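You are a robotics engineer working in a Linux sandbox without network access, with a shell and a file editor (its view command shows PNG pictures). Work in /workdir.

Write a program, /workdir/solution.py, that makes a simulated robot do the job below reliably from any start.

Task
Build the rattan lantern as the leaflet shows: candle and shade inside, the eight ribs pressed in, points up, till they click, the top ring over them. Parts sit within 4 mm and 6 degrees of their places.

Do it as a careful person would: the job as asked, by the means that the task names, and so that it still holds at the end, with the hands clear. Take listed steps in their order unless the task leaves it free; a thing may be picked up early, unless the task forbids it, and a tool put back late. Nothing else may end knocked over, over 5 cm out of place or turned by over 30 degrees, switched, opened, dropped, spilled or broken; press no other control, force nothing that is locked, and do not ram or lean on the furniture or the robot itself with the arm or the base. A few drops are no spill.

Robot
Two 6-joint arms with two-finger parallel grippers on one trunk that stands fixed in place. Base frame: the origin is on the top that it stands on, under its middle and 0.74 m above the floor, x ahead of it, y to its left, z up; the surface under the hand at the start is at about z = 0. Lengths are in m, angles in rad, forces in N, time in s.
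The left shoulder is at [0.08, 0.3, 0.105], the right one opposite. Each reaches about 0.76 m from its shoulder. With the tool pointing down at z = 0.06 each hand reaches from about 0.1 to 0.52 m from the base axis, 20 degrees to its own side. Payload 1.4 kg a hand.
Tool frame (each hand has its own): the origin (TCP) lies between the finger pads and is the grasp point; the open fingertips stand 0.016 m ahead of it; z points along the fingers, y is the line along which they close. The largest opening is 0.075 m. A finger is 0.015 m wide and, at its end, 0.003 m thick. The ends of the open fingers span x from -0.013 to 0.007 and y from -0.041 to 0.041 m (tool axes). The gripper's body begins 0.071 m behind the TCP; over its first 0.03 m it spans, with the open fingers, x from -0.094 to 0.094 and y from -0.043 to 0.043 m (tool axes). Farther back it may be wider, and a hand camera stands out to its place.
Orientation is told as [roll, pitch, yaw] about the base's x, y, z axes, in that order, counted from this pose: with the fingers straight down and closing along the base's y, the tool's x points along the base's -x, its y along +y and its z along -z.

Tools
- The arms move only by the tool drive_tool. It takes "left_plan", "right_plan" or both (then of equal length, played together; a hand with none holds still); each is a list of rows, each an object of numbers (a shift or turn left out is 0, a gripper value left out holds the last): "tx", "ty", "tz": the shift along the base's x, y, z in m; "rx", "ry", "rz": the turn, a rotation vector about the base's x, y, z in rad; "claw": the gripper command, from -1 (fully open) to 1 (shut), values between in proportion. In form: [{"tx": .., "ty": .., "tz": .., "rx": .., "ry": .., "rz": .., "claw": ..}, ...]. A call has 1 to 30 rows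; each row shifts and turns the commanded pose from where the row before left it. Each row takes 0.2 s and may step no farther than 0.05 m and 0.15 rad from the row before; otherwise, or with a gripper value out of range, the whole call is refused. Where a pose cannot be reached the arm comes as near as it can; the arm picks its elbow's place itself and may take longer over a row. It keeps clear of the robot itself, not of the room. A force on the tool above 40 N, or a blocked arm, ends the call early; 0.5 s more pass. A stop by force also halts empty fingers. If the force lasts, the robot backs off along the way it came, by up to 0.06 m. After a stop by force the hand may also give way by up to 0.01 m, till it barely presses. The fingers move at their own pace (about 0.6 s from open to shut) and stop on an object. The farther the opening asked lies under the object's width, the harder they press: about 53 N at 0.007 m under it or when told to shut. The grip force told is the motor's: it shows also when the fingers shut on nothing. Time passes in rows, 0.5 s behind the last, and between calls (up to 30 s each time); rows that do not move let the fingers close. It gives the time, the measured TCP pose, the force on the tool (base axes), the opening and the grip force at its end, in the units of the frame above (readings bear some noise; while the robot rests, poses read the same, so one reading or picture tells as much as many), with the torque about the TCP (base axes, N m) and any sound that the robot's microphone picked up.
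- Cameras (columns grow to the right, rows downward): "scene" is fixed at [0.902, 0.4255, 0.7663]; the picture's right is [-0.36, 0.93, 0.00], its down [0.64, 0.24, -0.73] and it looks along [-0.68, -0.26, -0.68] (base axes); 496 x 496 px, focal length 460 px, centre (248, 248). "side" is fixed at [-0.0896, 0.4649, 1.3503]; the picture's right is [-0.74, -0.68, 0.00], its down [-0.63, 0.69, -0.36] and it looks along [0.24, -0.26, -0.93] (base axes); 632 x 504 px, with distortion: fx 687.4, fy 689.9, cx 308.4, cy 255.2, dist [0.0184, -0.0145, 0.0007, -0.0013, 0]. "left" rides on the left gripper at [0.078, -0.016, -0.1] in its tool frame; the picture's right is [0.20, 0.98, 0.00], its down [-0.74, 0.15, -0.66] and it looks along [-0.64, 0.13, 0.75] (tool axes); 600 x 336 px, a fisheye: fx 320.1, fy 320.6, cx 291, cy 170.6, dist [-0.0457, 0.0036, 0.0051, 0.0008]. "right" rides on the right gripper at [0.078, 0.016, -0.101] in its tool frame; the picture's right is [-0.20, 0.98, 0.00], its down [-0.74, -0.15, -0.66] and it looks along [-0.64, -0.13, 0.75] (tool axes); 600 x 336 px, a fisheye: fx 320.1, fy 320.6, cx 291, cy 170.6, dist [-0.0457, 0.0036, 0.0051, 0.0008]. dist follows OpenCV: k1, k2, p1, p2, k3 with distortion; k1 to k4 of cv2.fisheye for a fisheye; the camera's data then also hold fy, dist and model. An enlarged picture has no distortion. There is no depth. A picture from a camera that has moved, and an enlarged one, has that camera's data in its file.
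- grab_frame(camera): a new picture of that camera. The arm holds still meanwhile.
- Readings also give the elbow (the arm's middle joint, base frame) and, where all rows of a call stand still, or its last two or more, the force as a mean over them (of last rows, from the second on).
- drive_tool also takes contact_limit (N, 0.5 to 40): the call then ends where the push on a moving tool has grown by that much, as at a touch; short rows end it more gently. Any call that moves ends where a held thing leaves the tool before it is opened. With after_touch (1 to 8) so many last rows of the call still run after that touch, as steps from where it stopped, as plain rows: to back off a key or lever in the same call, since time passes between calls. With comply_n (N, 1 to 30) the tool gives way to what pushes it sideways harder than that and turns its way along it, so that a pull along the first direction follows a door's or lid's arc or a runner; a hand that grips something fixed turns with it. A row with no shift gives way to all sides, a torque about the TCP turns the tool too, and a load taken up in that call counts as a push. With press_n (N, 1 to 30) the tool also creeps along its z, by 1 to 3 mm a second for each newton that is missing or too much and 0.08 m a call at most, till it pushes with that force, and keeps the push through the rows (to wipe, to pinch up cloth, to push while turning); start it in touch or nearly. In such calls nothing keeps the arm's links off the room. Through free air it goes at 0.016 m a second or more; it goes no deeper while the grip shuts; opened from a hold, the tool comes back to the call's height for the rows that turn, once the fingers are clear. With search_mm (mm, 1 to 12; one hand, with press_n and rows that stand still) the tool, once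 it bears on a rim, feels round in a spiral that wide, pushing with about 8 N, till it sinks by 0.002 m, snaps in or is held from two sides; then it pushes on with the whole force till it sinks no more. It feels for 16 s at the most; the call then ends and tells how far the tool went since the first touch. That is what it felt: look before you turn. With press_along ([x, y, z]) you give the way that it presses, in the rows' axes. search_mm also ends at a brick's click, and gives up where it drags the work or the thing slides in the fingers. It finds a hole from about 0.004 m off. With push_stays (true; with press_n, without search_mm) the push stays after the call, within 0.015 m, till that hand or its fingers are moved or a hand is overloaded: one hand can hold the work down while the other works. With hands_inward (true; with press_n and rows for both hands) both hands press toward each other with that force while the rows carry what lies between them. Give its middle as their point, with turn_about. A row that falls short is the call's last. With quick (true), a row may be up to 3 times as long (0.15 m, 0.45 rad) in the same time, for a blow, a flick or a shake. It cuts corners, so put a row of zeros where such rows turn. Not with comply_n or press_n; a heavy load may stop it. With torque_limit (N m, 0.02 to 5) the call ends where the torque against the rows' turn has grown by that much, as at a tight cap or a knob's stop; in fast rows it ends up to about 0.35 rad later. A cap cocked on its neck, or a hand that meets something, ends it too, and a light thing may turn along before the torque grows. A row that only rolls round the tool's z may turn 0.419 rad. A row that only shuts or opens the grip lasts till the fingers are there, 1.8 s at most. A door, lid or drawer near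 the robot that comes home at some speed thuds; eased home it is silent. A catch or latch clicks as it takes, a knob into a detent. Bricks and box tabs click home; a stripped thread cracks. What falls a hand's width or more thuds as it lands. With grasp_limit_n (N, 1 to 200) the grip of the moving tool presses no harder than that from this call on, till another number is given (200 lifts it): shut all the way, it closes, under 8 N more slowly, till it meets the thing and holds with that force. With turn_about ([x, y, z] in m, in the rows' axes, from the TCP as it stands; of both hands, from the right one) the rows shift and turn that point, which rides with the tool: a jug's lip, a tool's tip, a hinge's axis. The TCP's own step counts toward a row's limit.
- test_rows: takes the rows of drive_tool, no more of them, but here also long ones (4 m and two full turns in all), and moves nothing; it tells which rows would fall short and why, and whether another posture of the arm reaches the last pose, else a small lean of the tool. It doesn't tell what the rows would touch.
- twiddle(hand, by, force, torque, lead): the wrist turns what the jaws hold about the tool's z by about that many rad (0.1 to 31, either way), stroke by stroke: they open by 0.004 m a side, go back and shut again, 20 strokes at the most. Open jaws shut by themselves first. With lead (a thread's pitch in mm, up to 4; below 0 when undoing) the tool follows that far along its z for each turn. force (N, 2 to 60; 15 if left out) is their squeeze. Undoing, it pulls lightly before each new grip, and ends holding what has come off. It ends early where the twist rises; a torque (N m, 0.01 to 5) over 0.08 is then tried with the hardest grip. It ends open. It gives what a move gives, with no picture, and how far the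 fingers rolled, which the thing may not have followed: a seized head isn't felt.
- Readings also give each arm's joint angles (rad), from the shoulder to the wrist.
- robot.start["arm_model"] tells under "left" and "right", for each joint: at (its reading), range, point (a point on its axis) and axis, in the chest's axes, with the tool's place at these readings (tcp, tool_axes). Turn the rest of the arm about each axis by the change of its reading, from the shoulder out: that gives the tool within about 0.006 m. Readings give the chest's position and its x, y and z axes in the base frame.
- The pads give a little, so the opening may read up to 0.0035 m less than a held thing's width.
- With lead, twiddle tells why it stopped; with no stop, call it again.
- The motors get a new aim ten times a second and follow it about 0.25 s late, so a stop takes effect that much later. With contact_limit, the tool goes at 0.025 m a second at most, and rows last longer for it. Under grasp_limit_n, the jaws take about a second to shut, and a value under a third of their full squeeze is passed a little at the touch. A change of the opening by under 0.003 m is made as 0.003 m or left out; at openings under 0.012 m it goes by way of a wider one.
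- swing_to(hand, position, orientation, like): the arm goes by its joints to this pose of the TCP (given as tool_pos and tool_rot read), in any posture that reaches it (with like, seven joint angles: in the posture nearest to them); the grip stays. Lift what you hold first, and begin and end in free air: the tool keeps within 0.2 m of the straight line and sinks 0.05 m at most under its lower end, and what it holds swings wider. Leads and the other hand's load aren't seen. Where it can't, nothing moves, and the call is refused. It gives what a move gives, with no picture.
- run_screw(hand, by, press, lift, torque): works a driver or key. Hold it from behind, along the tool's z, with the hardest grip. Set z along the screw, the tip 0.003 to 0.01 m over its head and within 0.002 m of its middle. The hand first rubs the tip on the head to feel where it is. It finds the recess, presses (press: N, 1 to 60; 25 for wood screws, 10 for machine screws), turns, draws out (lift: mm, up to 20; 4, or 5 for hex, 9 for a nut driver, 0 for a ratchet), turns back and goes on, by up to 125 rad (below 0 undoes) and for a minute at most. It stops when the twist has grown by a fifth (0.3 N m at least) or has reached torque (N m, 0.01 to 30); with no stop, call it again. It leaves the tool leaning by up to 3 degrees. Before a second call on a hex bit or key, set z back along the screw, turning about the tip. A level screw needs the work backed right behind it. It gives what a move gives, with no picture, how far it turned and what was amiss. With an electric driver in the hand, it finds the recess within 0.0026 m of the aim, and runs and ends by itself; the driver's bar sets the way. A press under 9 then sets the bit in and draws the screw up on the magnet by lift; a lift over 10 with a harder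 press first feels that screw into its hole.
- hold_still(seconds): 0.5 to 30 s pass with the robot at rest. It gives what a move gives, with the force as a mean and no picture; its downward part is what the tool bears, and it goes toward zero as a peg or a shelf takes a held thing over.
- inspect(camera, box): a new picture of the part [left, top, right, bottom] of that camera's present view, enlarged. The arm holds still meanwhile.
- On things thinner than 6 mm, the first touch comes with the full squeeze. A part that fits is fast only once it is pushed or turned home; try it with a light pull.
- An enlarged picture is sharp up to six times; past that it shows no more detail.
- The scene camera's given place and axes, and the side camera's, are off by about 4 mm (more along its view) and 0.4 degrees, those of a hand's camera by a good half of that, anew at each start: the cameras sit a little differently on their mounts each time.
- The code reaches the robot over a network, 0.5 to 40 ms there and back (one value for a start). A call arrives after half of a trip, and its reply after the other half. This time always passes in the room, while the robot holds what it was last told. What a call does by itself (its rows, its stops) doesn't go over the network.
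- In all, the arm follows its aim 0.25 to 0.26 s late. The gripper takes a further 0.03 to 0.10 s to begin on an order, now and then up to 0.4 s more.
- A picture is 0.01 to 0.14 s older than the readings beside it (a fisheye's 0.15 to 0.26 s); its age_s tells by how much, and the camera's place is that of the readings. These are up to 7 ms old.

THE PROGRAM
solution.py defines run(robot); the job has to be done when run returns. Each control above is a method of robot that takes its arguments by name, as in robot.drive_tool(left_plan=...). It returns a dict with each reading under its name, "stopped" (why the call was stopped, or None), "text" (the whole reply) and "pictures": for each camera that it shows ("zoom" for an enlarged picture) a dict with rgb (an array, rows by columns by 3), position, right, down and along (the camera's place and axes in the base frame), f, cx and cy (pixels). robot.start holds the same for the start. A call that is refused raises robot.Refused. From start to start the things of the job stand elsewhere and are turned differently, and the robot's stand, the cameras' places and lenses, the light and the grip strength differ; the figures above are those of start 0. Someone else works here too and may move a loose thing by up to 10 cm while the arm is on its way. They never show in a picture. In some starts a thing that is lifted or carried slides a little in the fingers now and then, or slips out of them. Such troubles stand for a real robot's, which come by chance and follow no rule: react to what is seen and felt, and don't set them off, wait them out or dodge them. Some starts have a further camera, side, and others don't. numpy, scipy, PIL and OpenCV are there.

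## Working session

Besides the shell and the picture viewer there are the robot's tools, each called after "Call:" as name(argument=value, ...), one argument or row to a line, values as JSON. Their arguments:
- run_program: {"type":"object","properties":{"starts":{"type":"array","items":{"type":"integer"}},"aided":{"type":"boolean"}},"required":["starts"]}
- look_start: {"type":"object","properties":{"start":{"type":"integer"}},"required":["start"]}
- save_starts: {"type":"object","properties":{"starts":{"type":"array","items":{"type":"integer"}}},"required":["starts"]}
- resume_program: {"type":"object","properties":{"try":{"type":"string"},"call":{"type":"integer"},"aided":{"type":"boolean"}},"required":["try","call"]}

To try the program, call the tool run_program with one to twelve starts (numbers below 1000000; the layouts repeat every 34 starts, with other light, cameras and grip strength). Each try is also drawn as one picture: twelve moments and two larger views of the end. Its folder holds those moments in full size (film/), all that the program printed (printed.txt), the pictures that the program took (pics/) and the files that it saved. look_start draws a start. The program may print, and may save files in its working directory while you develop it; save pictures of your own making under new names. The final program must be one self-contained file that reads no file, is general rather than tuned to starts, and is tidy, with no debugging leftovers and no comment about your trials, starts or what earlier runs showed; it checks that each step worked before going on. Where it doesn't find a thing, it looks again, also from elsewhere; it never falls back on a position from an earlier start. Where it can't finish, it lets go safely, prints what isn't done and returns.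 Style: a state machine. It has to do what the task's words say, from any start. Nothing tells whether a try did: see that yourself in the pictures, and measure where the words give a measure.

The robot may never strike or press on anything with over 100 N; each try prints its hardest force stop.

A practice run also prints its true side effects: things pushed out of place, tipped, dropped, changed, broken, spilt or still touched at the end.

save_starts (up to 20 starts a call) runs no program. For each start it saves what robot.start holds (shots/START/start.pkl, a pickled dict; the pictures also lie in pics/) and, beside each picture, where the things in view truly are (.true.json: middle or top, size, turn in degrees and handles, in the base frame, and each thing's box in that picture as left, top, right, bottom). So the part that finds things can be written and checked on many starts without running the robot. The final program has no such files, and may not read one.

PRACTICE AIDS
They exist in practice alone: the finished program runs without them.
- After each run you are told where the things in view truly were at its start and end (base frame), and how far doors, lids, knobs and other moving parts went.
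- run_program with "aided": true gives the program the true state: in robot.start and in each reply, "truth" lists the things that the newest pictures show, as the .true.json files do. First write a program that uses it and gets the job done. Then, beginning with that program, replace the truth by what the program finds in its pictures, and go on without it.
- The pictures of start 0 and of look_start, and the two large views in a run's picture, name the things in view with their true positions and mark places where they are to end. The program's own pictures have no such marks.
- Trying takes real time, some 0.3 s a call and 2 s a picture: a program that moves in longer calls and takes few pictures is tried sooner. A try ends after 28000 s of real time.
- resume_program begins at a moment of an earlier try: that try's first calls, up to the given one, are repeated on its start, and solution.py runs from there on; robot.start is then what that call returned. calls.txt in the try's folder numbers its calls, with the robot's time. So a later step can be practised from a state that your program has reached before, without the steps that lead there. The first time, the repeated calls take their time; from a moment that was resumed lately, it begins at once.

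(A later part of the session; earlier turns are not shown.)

```bash
cd /workdir && cat src/b_wkit.py src/b_xfind.py src/c_arm.py
```

```text
# ---------------------------------------------------------------- the kit
# A part's pose is the middle of its underside, with z along its axis.

BOARD = 0.009
BASE_RADIUS, BASE_HEIGHT, BASE_HOLE, HOLE_DEPTH = 0.074, 0.0215, 0.00625, 0.013
COLLAR_INNER, COLLAR_OUTER, COLLAR_HEIGHT = 0.0239, 0.0384, 0.0057
HOLES = 0.057 * heading(np.arange(8) * np.pi / 4)
CANDLE_RADIUS, CANDLE_HEIGHT, FLAME_TOP = 0.023, 0.058, 0.075
SHADE_RIM, SHADE_WIRE, SHADE_HEIGHT = 0.043, 0.0025, 0.105
RIB_RADIUS, RIB_LENGTH, RIB_SHOULDER, RIB_POINT = 0.00585, 0.149, 0.14, 0.0027
RIB_BAND = (0.0295, 0.0437)
RING_RADIUS, RING_BORE, RING_HEIGHT, RING_HOLE = 0.074, 0.036, 0.016, 0.0067


def base_shape(pose, eye):
    top, rim = BASE_HEIGHT, BASE_HEIGHT + COLLAR_HEIGHT
    return [*(circle(pose @ Pose(hole), BASE_HOLE, top, 16, LIGHT, 1, 0.0002) for hole in HOLES),
            arc(pose, COLLAR_OUTER, rim, 48, eye, False, RED, -1),
            arc(pose, COLLAR_INNER, rim, 32, eye, True, RED, 1),
            arc(pose, BASE_RADIUS - 0.0002, top - 0.0007, 64, eye, False, WARM, -1),
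            arc(pose, BASE_RADIUS, 0.0006, 48, eye, True, WARM, -1, 0.0005)]


def candle_shape(pose, eye):
    bevel = 0.0015
    top = end(pose, CANDLE_RADIUS - bevel, CANDLE_HEIGHT - bevel, 36, eye, 1, WHITE, -1)
    flame = flanks(pose, (0.0034, 0.001), (FLAME_TOP - 0.009, FLAME_TOP - 0.002), 5, eye, WHITE, 1)
    return [padded(top, bevel, eye), end(pose, CANDLE_RADIUS - 0.0003, 0, 36, eye, -1, WHITE, -1),
            *flanks(pose, CANDLE_RADIUS, (0.004, CANDLE_HEIGHT - 0.006), 12, eye, WHITE, -1),
            *(flame if pose.local(eye)[2] > 0 else [])]


def shade_shape(pose, eye):
    way = 1 if pose.local(eye)[2] > SHADE_HEIGHT / 2 else -1
    near, far = (SHADE_WIRE, SHADE_HEIGHT - SHADE_WIRE)[::-way]
    outer = circle(pose, SHADE_RIM, near, 40, LIGHT, -1)
    inner = Edge(outer.points, outer.along, -outer.outward, LIGHT, -1)
    rims = outer, inner, end(pose, SHADE_RIM, far, 40, eye, -way, LIGHT, -1, 0.0008)
    weave = SHADE_RIM + SHADE_WIRE - 0.0003, (0.01, SHADE_HEIGHT - 0.01)
    return [*(padded(rim, SHADE_WIRE, eye) for rim in rims), *flanks(pose, *weave, 14, eye, WARM, -1, 0.0006)]


def rib_waist(pose, eye):
    low, high = RIB_BAND
    return [collar(pose, RIB_RADIUS, low, 16, eye, True, 1, BROWN, -1, 0.0005),
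            collar(pose, RIB_RADIUS + 0.0003, high, 16, eye, True, 1, BROWN, 1, 0.0005),
            *flanks(pose, RIB_RADIUS, (HOLE_DEPTH + 0.002, low - 0.002), 6, eye, BROWN, -1)]


def rib_shape(pose, eye):
    look = eye, BROWN, -1
    return [*rib_waist(pose, eye),
            end(pose, RIB_RADIUS, 0, 16, eye, -1, BROWN, -1, 0.0005),
            end(pose, RIB_POINT, RIB_LENGTH, 12, eye, 1, BROWN, -1),
            *flanks(pose, RIB_RADIUS, (0.001, HOLE_DEPTH), 5, *look),
            *flanks(pose, RIB_RADIUS, (RIB_BAND[1] + 0.003, 0.09), 9, *look),
            *flanks(pose, RIB_RADIUS, (0.094, RIB_SHOULDER - 0.002), 9, *look),
            *flanks(pose, (RIB_RADIUS, RIB_POINT), (RIB_SHOULDER, RIB_LENGTH), 4, *look)]


def ring_shape(pose, eye):
    if pose.local(eye)[2] < RING_HEIGHT / 2:
        pose = RING.flipped(pose)
    low, high = 0.0012, RING_HEIGHT - 0.0012
    return [*(circle(pose @ Pose(hole), RING_HOLE, RING_HEIGHT, 12, LIGHT, 1, 0.0002) for hole in HOLES),
            arc(pose, RING_RADIUS, high, 64, eye, False, WARM, -1),
            arc(pose, RING_RADIUS, low, 48, eye, True, WARM, -1),
            arc(pose, RING_BORE, high, 40, eye, True, WARM, 1),
            arc(pose, RING_BORE, low, 40, eye, False, WARM, 1)]


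class Kind:
    """What a sort of part looks like.

    tint bounds its colour against the board's: log red over green, green over blue, and green.
    Between the heights in band it has another colour.
    """

    def __init__(self, name, shape, radius, height, tint, bore=None, band=(0, 0), spin=0.0, least_merit=0.08):
        self.least_merit = least_merit
        self.name, self.shape, self.tint = name, shape, np.array(tint, np.float32).T
        self.radius, self.height, self.bore, self.band, self.spin = radius, height, bore, band, spin

    def solid(self, pose, margin=0.0):
        bore = self.bore and self.bore - margin
        return Drum(pose, self.radius + margin, -margin, self.height + margin, bore)

    def middle(self, pose):
        return pose.at(self.height / 2 * UP)

    def flipped(self, pose):
        return pose @ Pose(self.height * UP, about(AHEAD, np.pi))

    def rims(self, pose, heights=None):
        """Points round it at these heights, or at its ends."""
        angle, height = grid(np.arange(8) * np.pi / 4, heights or (0, self.height))
        return pose.at(self.radius * heading(angle) + height[:, None] * UP)

    def balls(self, pose):
        """It as balls (x, y, z, radius)."""
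        radius = 0.01 if self.bore else self.radius
        heights = np.linspace(radius / 2, self.height - radius / 2, int(self.height / 2.5 / radius) + 2)
        around = np.arange(16) * np.pi / 8 if self.bore else [0]
        angle, height = grid(around, heights)
        centres = (self.radius - radius / 2) * bool(self.bore) * heading(angle) + height[:, None] * UP
        return np.c_[pose.at(centres), np.full(len(centres), radius)]


WOOD = [(0.02, 0.24), (0.07, 0.6), (-0.5, 9)]
BASE = Kind("base", base_shape, BASE_RADIUS, BASE_HEIGHT, WOOD, spin=0.25)
CANDLE = Kind("candle", candle_shape, CANDLE_RADIUS, CANDLE_HEIGHT,
              [(-0.14, 0.05), (-0.22, -0.03), (-0.4, 9)])
SHADE = Kind("shade", shade_shape, SHADE_RIM + SHADE_WIRE, SHADE_HEIGHT,
             [(-0.06, 0.15), (0.07, 0.6), (-9, 9)], bore=SHADE_RIM - SHADE_WIRE)
RIB = Kind("rib", rib_shape, RIB_RADIUS, RIB_LENGTH, [(0.22, 9), (0.14, 9), (-9, 0.2)], band=RIB_BAND, least_merit=0.28)
RING = Kind("ring", ring_shape, RING_RADIUS, RING_HEIGHT, WOOD, bore=RING_BORE, spin=0.25)


# ---------------------------------------------------------------- finding parts

STANDING, FALLEN = (0, 0.08), (np.pi / 2, 0.3)


def board_tint(views, board):
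    """The colour of these points of the board, as the views of one camera show it."""
    tints = []
    for view in views:
        uv = view.project(board)
        tints.append(sample(view.tint, uv)[view.lens.inside(uv) & (sample(view.clear, uv) > 0.5)])
    tints = np.vstack(tints)
    return np.median(tints if len(tints) > 20 else views[0].tint.reshape(-1, 3), axis=0)


def spaced(places, merits, spacing):
    """The best entry of each box of this size, the best first."""
    order = np.argsort(-merits)
    first = np.unique(np.floor(places[order] / spacing) @ [1, 1e3, 1e6], return_index=True)[1]
    return order[np.sort(first)]


class Volume:
    """The space over the table in cells, each telling how much like a kind the views show it."""

    CELL, CORNER, SIZE = 0.004, np.array([-0.02, -0.736, 0.0]), np.array([176, 368, 48])

    def __init__(self, views, kind, board):
        total, count = np.zeros((2, *self.SIZE[::-1]), np.float32)
        y, x = np.mgrid[2:self.SIZE[1]:4, 2:self.SIZE[0]:4]
        usual = {name: board_tint([view for view in views if view.name == name], board)
                 for name in {view.name for view in views}}
        for view in views:
            tint = view.tint - usual[view.name]
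            inside = np.minimum(tint - kind.tint[0], kind.tint[1] - tint) / [0.06, 0.06, 0.3]
            likeness = np.clip(inside + 0.5, 0, 1).prod(-1)
            image = np.float32(np.dstack([likeness * view.clear, view.clear]))
            for level in range(self.SIZE[2]):
                coarse = self.CORNER + self.CELL * np.dstack([x, y, 0 * x + level + 0.5])
                uv = cv2.resize(np.float32(view.project(coarse)), None, fx=4, fy=4)
                seen = cv2.remap(image, uv, None, cv2.INTER_LINEAR)
                total[level] += seen[..., 0]
                count[level] += seen[..., 1]
        self.kind, self.cells = kind, np.pad((total / (count + 0.5)).T ** 2, 1)
        self.random = np.random.default_rng(len(views))
        self.reach = np.array([kind.radius, kind.radius, kind.height / 2]) + 0.012
        points = self.random.uniform(-self.reach, self.reach, (8000, 3))
        heights = points[:, 2] + kind.height / 2
        depth = kind.solid(Pose(-kind.height / 2 * UP)).distance(points)
        banded = (heights > kind.band[0]) & (heights < kind.band[1])
        self.body = points[(depth < -0.0015) & ~banded][:64]
        self.halo = np.vstack([points[(depth > 0.005) & (depth < 0.012)][:56],
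                               points[(depth < -0.0015) & banded][:6],
                               np.outer([-1, -0.96, 0.96, 1], self.reach * UP)])

    def at(self, points):
        index = np.clip(((points - self.CORNER) / self.CELL + 1).astype(int), 0, self.SIZE + 1)
        return self.cells[index[..., 0], index[..., 1], index[..., 2]]

    def merit(self, centred, floor):
        """How well a body fills likely cells, stands out, and rests between the floor's heights."""
        body = centred.at(self.body)
        low = body[..., 2].min(-1)
        return (self.at(body).mean(-1) - self.at(centred.at(self.halo)).mean(-1)
                - 10 * np.abs(low - np.clip(low, *floor)))

    def candidates(self, taken, tilt, floor=(0, 0.045)):
        """Merits and poses outside the taken solids, the best first; tilt is a mean and a scatter."""
        random, count = self.random, 30000
        cells = np.argwhere(self.cells > 0.1)
        places = self.CORNER + self.CELL * (cells - 0.5)
        weights = np.float64(self.cells[tuple(cells.T)]) ** 2
        for solid in taken:
            weights *= solid.distance(places) > 0.004
        if weights.sum() == 0:
            return []
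        axes = about(heading(random.uniform(0, 2 * np.pi, count)), random.normal(*tilt, count))
        poses = Pose(random.choice(places, count, p=weights / weights.sum()), axes)
        poses = poses @ Pose(-random.choice(self.body, count))
        freedom = np.r_[[1] * 3, [(tilt[1] > 0) / self.reach.max()] * 3]
        for kept, step, rounds in (1500, 0.005, 12), (300, 0.003, 25), (80, 0.002, 30):
            merits = self.merit(poses, floor)
            best = spaced(poses.p, merits, 4 * step)[:kept]
            p, R, merits = poses.p[best], poses.R[best], merits[best]
            for _ in range(rounds):
                jitter = random.normal(0, step, (len(p), 6)) * freedom
                jitter[:, :3] += random.normal(0, 2 * step, (len(p), 1)) * R[..., 2]
                tried = Pose(p, R).nudged(jitter * random.random((len(p), 1)))
                scores = self.merit(tried, floor)
                better = scores > merits
                p[better], R[better], merits[better] = tried.p[better], tried.R[better], scores[better]
            poses = Pose(p, R)
        found, taken = [], list(taken)
        for k in np.argsort(-merits)[:np.count_nonzero(merits > 0.04)]:
            body, axis = poses[k].at(self.body), poses[k].z * np.sign(poses[k].z[2])
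            if all(np.mean(solid.distance(body) < 0.004) < 0.4 for solid in taken):
                pose = Pose(poses[k].p - self.kind.height / 2 * axis, swing(UP, axis))
                found.append((merits[k], pose))
                taken.append(self.kind.solid(pose))
        return found


# ---------------------------------------------------------------- arm model

class Linkage:
    """An arm's plain geometry, for many poses at once: a turntable, three hinges in a plane,
    a wrist that swings out of that plane, and a roll."""

    STRAIGHT = np.array([0, 0, 0, 0, np.pi / 2, 0])

    def __init__(self, chain):
        tool, P, A = chain.walk(self.STRAIGHT)
        self.limits = chain.limits
        self.signs = np.sign(A[range(6), [2, 1, 1, 1, 0, 2]])
        self.foot = P[0] * [1, 1, 0]
        wrist = np.array([P[5, 0], P[5, 1], P[4, 2]])
        self.tool = Pose(tool.p - wrist)
        links = np.diff([self.foot, P[1], P[2], P[3], wrist], axis=0)
        self.links = links[:, 2] + 1j * links[:, 0]

    def forward(self, q):
        """The hand's pose, and the places of shoulder, elbow, forearm's end and wrist."""
        a = (q - self.STRAIGHT) * self.signs
        pitch = np.cumsum(a[..., :4] * [0, 1, 1, 1], -1)
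        plane = np.cumsum(self.links * np.exp(1j * pitch), -1)[..., None]
        joints = self.foot + plane.real * UP + plane.imag * heading(a[..., :1])
        R = (about(UP, a[..., 0]) @ about(LEFT, pitch[..., 3]) @ about(AHEAD, a[..., 4])
             @ about(UP, a[..., 5]))
        return Pose(joints[..., 3, :], R) @ self.tool, joints

    def inverse(self, hand):
        """The angles for a hand's pose, and the room that is left to the joints' ends."""
        wrist = (hand @ self.tool.inverse).p - self.foot
        azimuth = bearing(wrist)
        R = about(-UP, azimuth) @ hand.R
        pitch = np.arctan2(R[..., 0, 2], R[..., 2, 2])
        post, upper, fore, last = self.links
        span = wrist[..., 2] + 1j * norm(wrist[..., :2], axis=-1) - post - last * np.exp(1j * pitch)
        cosine = (abs(span) ** 2 - abs(upper) ** 2 - abs(fore) ** 2) / (2 * abs(upper * fore))
        bend = np.arccos(np.clip(cosine, -1, 1))
        elbow = bend - np.angle(fore / upper)
        shoulder = np.angle(span / (upper + fore * np.exp(1j * elbow)))
        a = [azimuth, shoulder, elbow, wrap(pitch - shoulder - elbow),
             -np.arcsin(np.clip(R[..., 1, 2], -1, 1)), np.arctan2(R[..., 1, 0], R[..., 1, 1])]
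        q = self.STRAIGHT + np.stack(a, -1) * self.signs
        room = np.minimum(q - self.limits[:, 0], self.limits[:, 1] - q).min(-1)
        return q, np.minimum(room, bend - 0.35)


class Chain:
    """One arm's kinematics: as the motors read it, and as the pictures show it to be.

    The errors are, per joint, a small shift and turn of its axis, a zero offset, a gain
    and a sag under gravity, and last the shift and turn of the camera on its mount.
    """

    MASSES = (1.3, 1.0, 0.4, 0.9)
    STIFFNESS = np.array([340, 340, 480, 14, 14, 14])
    SPREAD = np.r_[[0.008] * 3, [0.007] * 3, ([0.0015] * 3 + [0.005] * 3) * 5,
                   [0.02, 0.02, 0.02, 0.04, 0.04, 0.04], [0.008] * 6,
                   [0.0, 0.002, 0.002, 0.005, 0.005, 0.005], [0.002] * 3, [0.005] * 3]
    PLAY = np.array([0.0004] * 3 + [0.0015] * 3)

    def __init__(self, start, side):
        model, chest = start["arm_model"][side], np.array(start["chest position"])
        self.used = [i for i, (low, high) in enumerate(model["range"]) if high > low]
        self.rest = np.array(model["at"])[self.used]
        self.limits = np.array(model["range"])[self.used]
        self.points = np.array(model["point"])[self.used] + chest
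        self.axes = unit(np.array(model["axis"])[self.used])
        self.tool = Pose(model["tcp"] + chest, squared_up(np.transpose(model["tool_axes"])))
        self.given_mount = self.tool.inverse @ camera_pose(start["pictures"][side])
        self.errors = np.zeros(len(self.SPREAD))
        self.doubt = np.diag(self.SPREAD ** 2)
        self.sightings = []

    def walk(self, q, shifts=None):
        """Tool pose, joint points and joint axes at these angles."""
        R, t = np.eye(3), np.zeros(3)
        points, axes = np.empty((6, 3)), np.empty((6, 3))
        for i in range(6):
            point = self.points[i]
            if shifts is not None:
                bent = R @ turn(shifts[i, 3:])
                t, R = t + R @ (point + shifts[i, :3]) - bent @ point, bent
            points[i], axes[i] = R @ point + t, R @ self.axes[i]
            R = R @ turn(self.axes[i] * (q[i] - self.rest[i]))
            t = points[i] - R @ point
        return Pose(t, R) @ self.tool, points, axes

    def read(self, q):
        return self.walk(q)[0]

    def yielding(self, q):
        """How far the joints give way for each newton with which the hand pushes down."""
        hand, P, A = self.walk(q)
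        return np.cross(A, hand.p - P)[:, 2] / self.STIFFNESS

    def gravity(self, q):
        tool, P, A = self.walk(q)
        middles = np.array([(P[1] + P[2]) / 2, (P[2] + P[3]) / 2, P[4], tool.p - 0.12 * tool.z])
        weights = 9.81 * np.array(self.MASSES) * (np.arange(6)[:, None] <= [1, 2, 3, 5])
        lever = ((middles[None] - P[:, None]) * weights[..., None]).sum(1)
        return A[:, 1] * lever[:, 0] - A[:, 0] * lever[:, 1]

    def bent(self, q):
        e = self.errors
        return self.walk(q + e[36:42] + e[42:48] * (q - self.rest) + e[48:54] * self.gravity(q),
                         e[:36].reshape(6, 6))

    def hand(self, q):
        return self.bent(q)[0]

    @property
    def mount(self):
        return self.given_mount.nudged(self.errors[54:])

    def camera(self, q):
        """The camera's pose, and how its shift and turn depend on the errors."""
        hand, P, A = self.bent(q)
        eye = hand @ self.mount
        J = np.zeros((6, len(self.errors)))
        for i in range(6):
            link = self.link_axes(q, i)
            J[:3, 6 * i:6 * i + 3] = J[3:, 6 * i + 3:6 * i + 6] = link
            J[:3, 6 * i + 3:6 * i + 6] = -skew(eye.p - P[i]) @ link
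        J[:, 36:42] = np.vstack([np.cross(A, eye.p - P).T, A.T])
        J[:, 42:48] = J[:, 36:42] * (q - self.rest)
        J[:, 48:54] = J[:, 36:42] * self.gravity(q)
        J[:3, 54:57] = J[3:, 57:60] = hand.R
        return eye, J

    def link_axes(self, q, joint):
        R = np.eye(3)
        for i in range(joint):
            R = R @ turn(self.axes[i] * (q[i] - self.rest[i]))
        return R

    def camera_doubt(self, q):
        eye, J = self.camera(q)
        return eye, J @ self.doubt @ J.T + np.diag(self.PLAY ** 2)

    def learn(self, q, eye, firmness):
        """Take in that at angles q the camera was seen at this pose, with this information."""
        play = np.diag(self.PLAY ** 2)
        self.sightings.append((q, eye, firmness @ np.linalg.inv(np.eye(6) + play @ firmness)))
        s = self.SPREAD
        for _ in range(2):
            H, b = np.eye(len(s)), np.zeros(len(s))
            for angles, seen, weight in self.sightings:
                expected, J = self.camera(angles)
                H += (J * s).T @ weight @ (J * s)
                b += (J * s).T @ weight @ (expected.gap(seen) + J @ self.errors)
            inverse = np.linalg.inv(H)
            self.errors = s * (inverse @ b)
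        self.doubt = inverse * np.outer(s, s)

    def solve(self, goal, q, true=True, margin=0.0):
        """Angles near q that bring the hand to the goal, or None."""
        scale = np.array([1, 1, 1, 0.25, 0.25, 0.25])
        low, high = self.limits[:, 0] + margin, self.limits[:, 1] - margin
        for _ in range(25):
            hand, P, A = self.bent(q) if true else self.walk(q)
            miss = hand.gap(goal) * scale
            if np.abs(miss).max() < 1e-5:
                return q
            J = np.vstack([np.cross(A, hand.p - P).T, A.T]) * scale[:, None]
            step = np.linalg.solve(J.T @ J + 2e-5 * np.eye(6), J.T @ miss)
            moved = np.clip(q + step * min(1, 0.6 / np.abs(step).max()), low, high)
            if np.abs(moved - q).max() < 1e-5:
                break
            q = moved
        return None
```

```bash
cd /workdir && cat src/d_rig.py
```

```text
# ---------------------------------------------------------------- driving and looking

OPEN_WIDTH = 0.075
ROW_KEYS = ("tx", "ty", "tz", "rx", "ry", "rz")
NO_LOAD = np.zeros((0, 4))

# Balls that fill a finger (x, z, radius) and the rest of the hand (x, y, z, radius), in mm.
FINGER = np.array([(-2, 14, 2), (5, 14, 2), (-10, 4, 2.5), (-2, 4, 2.5), (5, 4, 2.5),
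                   (-20, -7, 3), (-8, -7, 3), (4, -7, 3), (-31, -19, 4), (-19, -19, 4),
                   (-8, -19, 4), (3, -19, 4), (-43, -34, 7), (-28, -34, 7), (-13, -34, 7),
                   (1, -34, 7), (-60, -54, 12), (-32, -54, 12), (-4, -54, 12), (-85, -63, 12)]) / 1e3
PALM = np.array([(x, y, -80, 14) for x in (-82, -56, -30, -5) for y in (-31, 0, 31)]
                + [(-44, 0, z, 32) for z in (-110, -145, -180)] + [(-82, 0, -100, 18)]) / 1e3
LINK_RADII = [0.058] + [0.046] * 8


class Trouble(Exception):
    """A step did not go as planned; the text tells what was seen or felt."""


class Arm:
    """Poses here are true ones; only aim and reading are in the motors' terms."""

    def __init__(self, rig, side):
        self.rig, self.side = rig, side
        self.chain = Chain(rig.robot.start, side)
        self.linkage = Linkage(self.chain)
        self.foot = self.linkage.foot
        self.column = Drum(Pose(self.foot), 0.06, 0, 0.25)
        stalk = np.linspace([-0.015, 0, -0.125], self.chain.mount.at([0, 0, -0.011]), 8)
        self.palm = np.vstack([PALM, np.c_[stalk, [0.006] * 7 + [0.02]]])
        self.load, self.lag = NO_LOAD, np.zeros(6)
        self.note(rig.robot.start)
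        self.aim = self.reading

    def note(self, reply):
        side = self.side
        self.reading = Pose(reply[side + "_tool_pos"], from_rpy(reply[side + "_tool_rot"]))
        self.width = reply[side + "_grip_width"]
        q = np.array(reply[side + "_joint angles"])[self.chain.used]
        exact = self.chain.solve(self.reading, q, true=False, margin=-0.05)
        self.q = q if exact is None else exact

    @property
    def hand(self):
        return self.chain.hand(self.q)

    @property
    def other(self):
        return self.rig.arms["left" if self.side == "right" else "right"]

    def hand_balls(self, width=None):
        """The hand as balls (x, y, z, radius) in its own frame."""
        x, z, r = FINGER.T
        y = (self.width if width is None else width) / 2 + r
        return np.vstack([np.c_[x, y, z, r], np.c_[x, -y, z, r], self.palm])

    def balls(self, hands, width=None, load=NO_LOAD):
        """The arm with its hand and a load as centres and radii, for each of these hand poses."""
        joints = self.linkage.forward(self.linkage.inverse(hands)[0])[1]
        shoulder, elbow, knuckle, wrist = np.moveaxis(joints, -2, 0)
        motor = wrist + 0.066 * unit(np.cross(wrist - knuckle, np.cross(UP, wrist - self.foot)))
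        links = [*np.linspace(elbow, knuckle, 6), *np.linspace(shoulder, elbow, 5)[2:4], motor]
        own = np.vstack([self.hand_balls(width), load])
        return (np.concatenate([np.stack(links, -2), hands.at(own[:, :3])], -2),
                np.r_[LINK_RADII, own[:, 3]])

    def solid(self, hand=None, load=NO_LOAD):
        return Balls(*self.balls(hand or self.hand, load=load))

    def gaps(self, hands, solids, width=None, load=NO_LOAD):
        """For each hand pose, the balls' centres and their gaps to the solids and the arms' feet."""
        centres, radii = self.balls(hands, width, load)
        gaps = np.min([solid.distance(centres) for solid in [*solids, self.other.column]], axis=0)
        hand = np.s_[..., len(LINK_RADII):]
        gaps[hand] = np.minimum(gaps, self.column.distance(centres))[hand]
        return centres, gaps - radii

    def clearance(self, hands, solids, width=None, load=NO_LOAD):
        return self.gaps(hands, solids, width, load)[1].min(-1)

    def angles_for(self, hand):
        q = self.chain.solve(hand, self.linkage.inverse(hand)[0])
        if q is None:
            raise Trouble(f"a pose is out of the {self.side} arm's reach")
        return q

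    def send(self, aims, opening=None, **options):
        """Command these read poses, one a row, and give the last reply."""
        rows = []
        for aim in aims:
            rows.append(dict(zip(ROW_KEYS, map(float, self.aim.gap(aim)))))
            self.aim = aim
        if opening is not None:
            rows[0]["claw"] = float(np.clip(1 - 2 * opening / OPEN_WIDTH, -1, 1))
        for first in range(0, len(rows), 30):
            reply = self.rig.robot.drive_tool(**{self.side + "_plan": rows[first:first + 30]}, **options)
            for arm in self.rig.arms.values():
                arm.note(reply)
            if reply["stopped"] or "out of reach" in reply["text"]:
                self.aim = self.reading
                raise Trouble(f"the {self.side} arm stopped: {reply['stopped'] or 'out of reach'}")
        return reply

    def grip(self, opening):
        self.send([self.aim], opening)

    def move(self, *goals, step=0.02, opening=None, touching=False):
        """Go in straight lines through these poses; in free air, learn how far the joints lag."""
        aims = [self.aim]
        for goal in goals:
            start, q = aims[-1], self.angles_for(goal)
            gap = start.gap(self.chain.read(q + self.lag))
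            count = int(max(norm(gap[:3]) / step, norm(gap[3:]) / min(0.12, 6 * step))) + 1
            aims += [start.nudged(gap * k / count) for k in range(1, count + 1)]
        reply = self.send(aims[1:], opening)
        if not touching:
            self.lag = np.clip(self.lag + 0.7 * (q - self.q), -0.04, 0.04)
        return reply

    def press(self, goal, forces):
        """Push straight down toward the goal, harder step by step; tell whether it clicked."""
        bias = self.lag
        for k, force in enumerate(forces):
            q = self.angles_for(goal.shifted(UP * min(0, self.hand.p[2] - goal.p[2])))
            if k > 0:
                bias = bias + 0.7 * (q - self.q)
            aim = self.chain.read(q + bias - force * self.chain.yielding(self.q))
            clicked = "snap" in (self.send([self.aim.nudged(self.aim.gap(aim) / 2), aim]).get("heard") or "")
            if clicked:
                break
        self.move(goal.shifted(UP * (self.hand.p[2] - goal.p[2])), step=0.01, touching=True)
        return clicked

    def rise(self, height=0.24):
        """Lift the hand over the things on the table, leaning and drawing it back as reach needs."""
        hand = self.hand
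        if hand.p[2] < height - 0.02:
            out = heading(bearing(hand.p - self.foot))
            lean, back = grid(rad(np.arange(0, 60, 7)), np.arange(5) * 0.03)
            goals = Pose(hand.p + (height - hand.p[2]) * UP - back[:, None] * out,
                         about(np.cross(out, UP), lean) @ hand.R)
            shortfall = np.maximum(0.2 - self.linkage.inverse(goals)[1], 0)
            self.move(goals[np.argmin(lean + 8 * back + 30 * shortfall)])

    def route(self, goal, solids, width=None):
        """Joint angles between which the arm can sweep freely to the goal, or None."""
        solids = solids + [self.other.solid(load=self.other.load)]
        ends = self.linkage.inverse(self.hand)[0], self.linkage.inverse(goal)[0]
        low, high = self.linkage.limits.T + [[0.1], [-0.1]]
        places, room = self.gaps(self.linkage.forward(np.array(ends))[0], solids, width, self.load)

        def free(angles):
            """Near an end, each ball may be as close to things as it is there."""
            centres, gaps = self.gaps(self.linkage.forward(angles)[0], solids, width, self.load)
            wanted = (room - 0.003 + 0.15 * norm(centres[:, None] - places, axis=-1)).min(1)
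            return (gaps > np.minimum(wanted, 0.022)).all(-1)

        def passable(a, b):
            way = np.linspace(a, b, int(np.abs(b - a).max() / 0.03) + 2)
            return free(way[2::5]).all() and free(way).all()

        if passable(*ends):
            return []
        random = self.rig.random
        for scatter in 0.15, 0.25, 0.4:
            along = random.uniform(-0.1, 1.1, (200, 1))
            nodes = ends[0] + along * (ends[1] - ends[0]) + random.normal(0, scatter, (200, 6)) * SWAY
            nodes = nodes[((nodes > low) & (nodes < high)).all(1)]
            nodes = nodes[self.linkage.inverse(self.linkage.forward(nodes)[0])[1] > 0.1]
            nodes = np.vstack([ends, nodes[free(nodes)]])
            way = shortest_way(nodes, passable)
            if way is not None:
                return way
        return None

    def travel(self, goal, solids, opening=None):
        """Go to the goal round the solids and the other arm; tell whether there was a way."""
        vias = self.route(goal, solids, max(self.width, opening or 0))
        if vias is None:
            return False
        aims, start, self.lag = [], self.q, np.zeros(6)
        for stop in [*(self.linkage.forward(via)[0] for via in vias), goal]:
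            end = self.angles_for(stop)
            hands = self.linkage.forward(np.linspace(start, end, 9))[0]
            gaps = np.array([hands[k].gap(hands[k + 1]) for k in range(8)]).reshape(8, 2, 3)
            count = int(8 * (norm(gaps, axis=-1) / [0.035, 0.12]).max()) + 1
            shares = np.r_[0.4, np.arange(1, count), count - 0.3, count] / count
            aims += [self.chain.read(start + (end - start) * share) for share in shares]
            start = end
        self.send(aims, opening)
        if norm(self.hand.p - goal.p) > 0.025:
            self.aim = self.reading
            raise Trouble(f"the {self.side} arm did not arrive")
        return True

    def vantages(self, needed, welcome, screens, distance, elevation, unlike):
        """Hand poses from which its camera sees the needed points past the screens, the best first.

        It counts to see the welcome points too, to be near the given distance and elevation,
        and to look from another side than the eyes in unlike.
        """
        random, count = self.rig.random, 12000
        points, middle = np.vstack([needed, welcome]), np.mean(needed, axis=0)
        lens, mount = self.rig.lenses[self.side], self.chain.mount
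        far = distance * np.exp(random.normal(0, 0.22, count))
        high = np.clip(random.normal(elevation, 0.28, count), 0.15, 1.55)
        around, spin = random.uniform(-np.pi, np.pi, (2, count))
        out = np.cos(high)[:, None] * heading(around) + np.sin(high)[:, None] * UP
        rays = lens.ray(random.uniform([0.15, 0.12], [0.85, 0.45], (count, 2)) * lens.size)
        eyes = Pose(middle + far[:, None] * out, about(out, spin) @ swing(rays, -out))
        hands = eyes @ mount.inverse
        angles, room = self.linkage.inverse(hands)
        cost = (2 * np.log(far / distance) ** 2 + (high - elevation) ** 2
                + 0.05 * np.abs(angles - self.q).sum(-1) + 0.05 * (angles[:, 4] - np.pi / 2) ** 2)
        for eye in unlike:
            cost += np.maximum(out @ unit(eye - middle), 0) ** 4
        keep = np.flatnonzero(room > 0.12)
        keep = keep[np.argsort(cost[keep])[:1200]]
        hands, eyes, cost = hands[keep], eyes[keep], cost[keep]
        local, own = hands.inverse.at(points), self.hand_balls(0)
        seen = (lens.inside(lens.project(mount.local(local)), 15)
                & ~Balls(own[:, :3], own[:, 3]).hides(local, mount.p)
                & ~hidden_by(screens, points, eyes.p[:, None]))
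        cost += 4 * (1 - seen[:, :len(needed)].mean(1)) + 1.5 * (1 - seen.mean(1))
        return hands[np.argsort(cost)]

    def go_to_any(self, hands, solids, margin, opening=None):
        """Travel to the first of these poses that is free and has a way; tell whether one had."""
        crowd, tried = solids + [self.other.solid(load=self.other.load)], 0
        for first in range(0, len(hands.p), 60):
            some = hands[first:first + 60]
            for k in np.flatnonzero(self.clearance(some, crowd, opening) > margin):
                if self.travel(some[k], solids, opening):
                    return True
                tried += 1
                if tried == 3:
                    return False
        return False

    def rests(self):
        """Poses in which the arm is drawn back and up, the outward ones first."""
        azimuth, reach = grid(rad(np.array([30, 50, 10, 70, -10, -30, -50])), [0.22, 0.3])
        azimuth = azimuth * np.sign(self.foot[1])
        return Pose(self.foot + reach[:, None] * heading(azimuth) + 0.28 * UP, tool_axes(azimuth, rad(38)))


SWAY = np.array([0.7, 1, 1, 1, 0.5, 0.5])


def shortest_way(nodes, passable):
    """The nodes on a short way from the first to the second, testing only the steps it needs."""
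    lengths = norm((nodes[:, None] - nodes) / SWAY, axis=-1)
    costs, sure = lengths + lengths ** 2 / 3 + 0.3, set()
    for _ in range(40):
        before, way = dijkstra(costs, indices=1, return_predecessors=True)[1], [0]
        while way[-1] > 1 or len(way) == 1:
            way.append(before[way[-1]])
        if way[-1] != 1:
            return None
        for a, b in zip(way, way[1:]):
            if (a, b) not in sure and not passable(nodes[a], nodes[b]):
                costs[a, b] = costs[b, a] = np.inf
                break
            sure.add((a, b))
        else:
            return list(nodes[way[1:-1]])
    return None


class Rig:
    """The robot with its two arms and its cameras."""

    def __init__(self, robot):
        self.robot, self.random = robot, np.random.default_rng(0)
        self.arms = {side: Arm(self, side) for side in ("left", "right")}
        pictures = robot.start["pictures"]
        self.lenses = {name: Lens(picture) for name, picture in pictures.items()}
        self.fixed = {name: (camera_pose(picture), spread_of(0.005, 0.005, 0.007, 0.007))
                      for name, picture in pictures.items() if name not in self.arms}

    def eye(self, name):
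        if name in self.fixed:
            return self.fixed[name]
        arm = self.arms[name]
        return arm.chain.camera_doubt(arm.q)

    def solids(self):
        return [arm.solid() for arm in self.arms.values()]

    def sees(self, name, points, screens):
        """The share of these points that the camera has in plain sight."""
        eye, lens = self.eye(name)[0], self.lenses[name]
        return np.mean(lens.inside(lens.project(eye.local(points)))
                       & ~hidden_by(self.solids() + screens, points, eye.p))

    def view(self, name, picture):
        angles = self.arms[name].q if name in self.arms else None
        return View(name, picture, *self.eye(name), angles, self.solids())

    def frame(self, name):
        return self.view(name, self.robot.grab_frame(camera=name)["pictures"][name])

    def zoom(self, name, points, margin=0.01):
        """An enlarged view of the space round these points."""
        eye, lens = self.eye(name)[0], self.lenses[name]
        cloud = np.reshape(points, (-1, 1, 3)) + margin * np.vstack([np.eye(3), -np.eye(3)])
        uv = np.clip(lens.project(eye.local(cloud.reshape(-1, 3))), 0, lens.size)
        low, high = uv.min(0), uv.max(0)
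        side = np.minimum(max((high - low).max(), lens.size.max() / 6), lens.size)
        low = np.clip((low + high - side) / 2, 0, lens.size - side)
        box = [int(v) for v in (*low, *(low + side))]
        return self.view(name, self.robot.inspect(camera=name, box=box)["pictures"]["zoom"])

    def learn(self, fit):
        """Better a camera's pose from a fit of its one view to something that is known."""
        view = fit.views[0]
        eye, firmness = fit.sighting()
        if view.name in self.arms:
            self.arms[view.name].chain.learn(view.angles, eye, firmness)
        else:
            pose, doubt = self.fixed[view.name]
            doubt = np.linalg.inv(np.linalg.inv(doubt) + firmness)
            self.fixed[view.name] = pose.nudged(doubt @ firmness @ pose.gap(eye)), doubt
```

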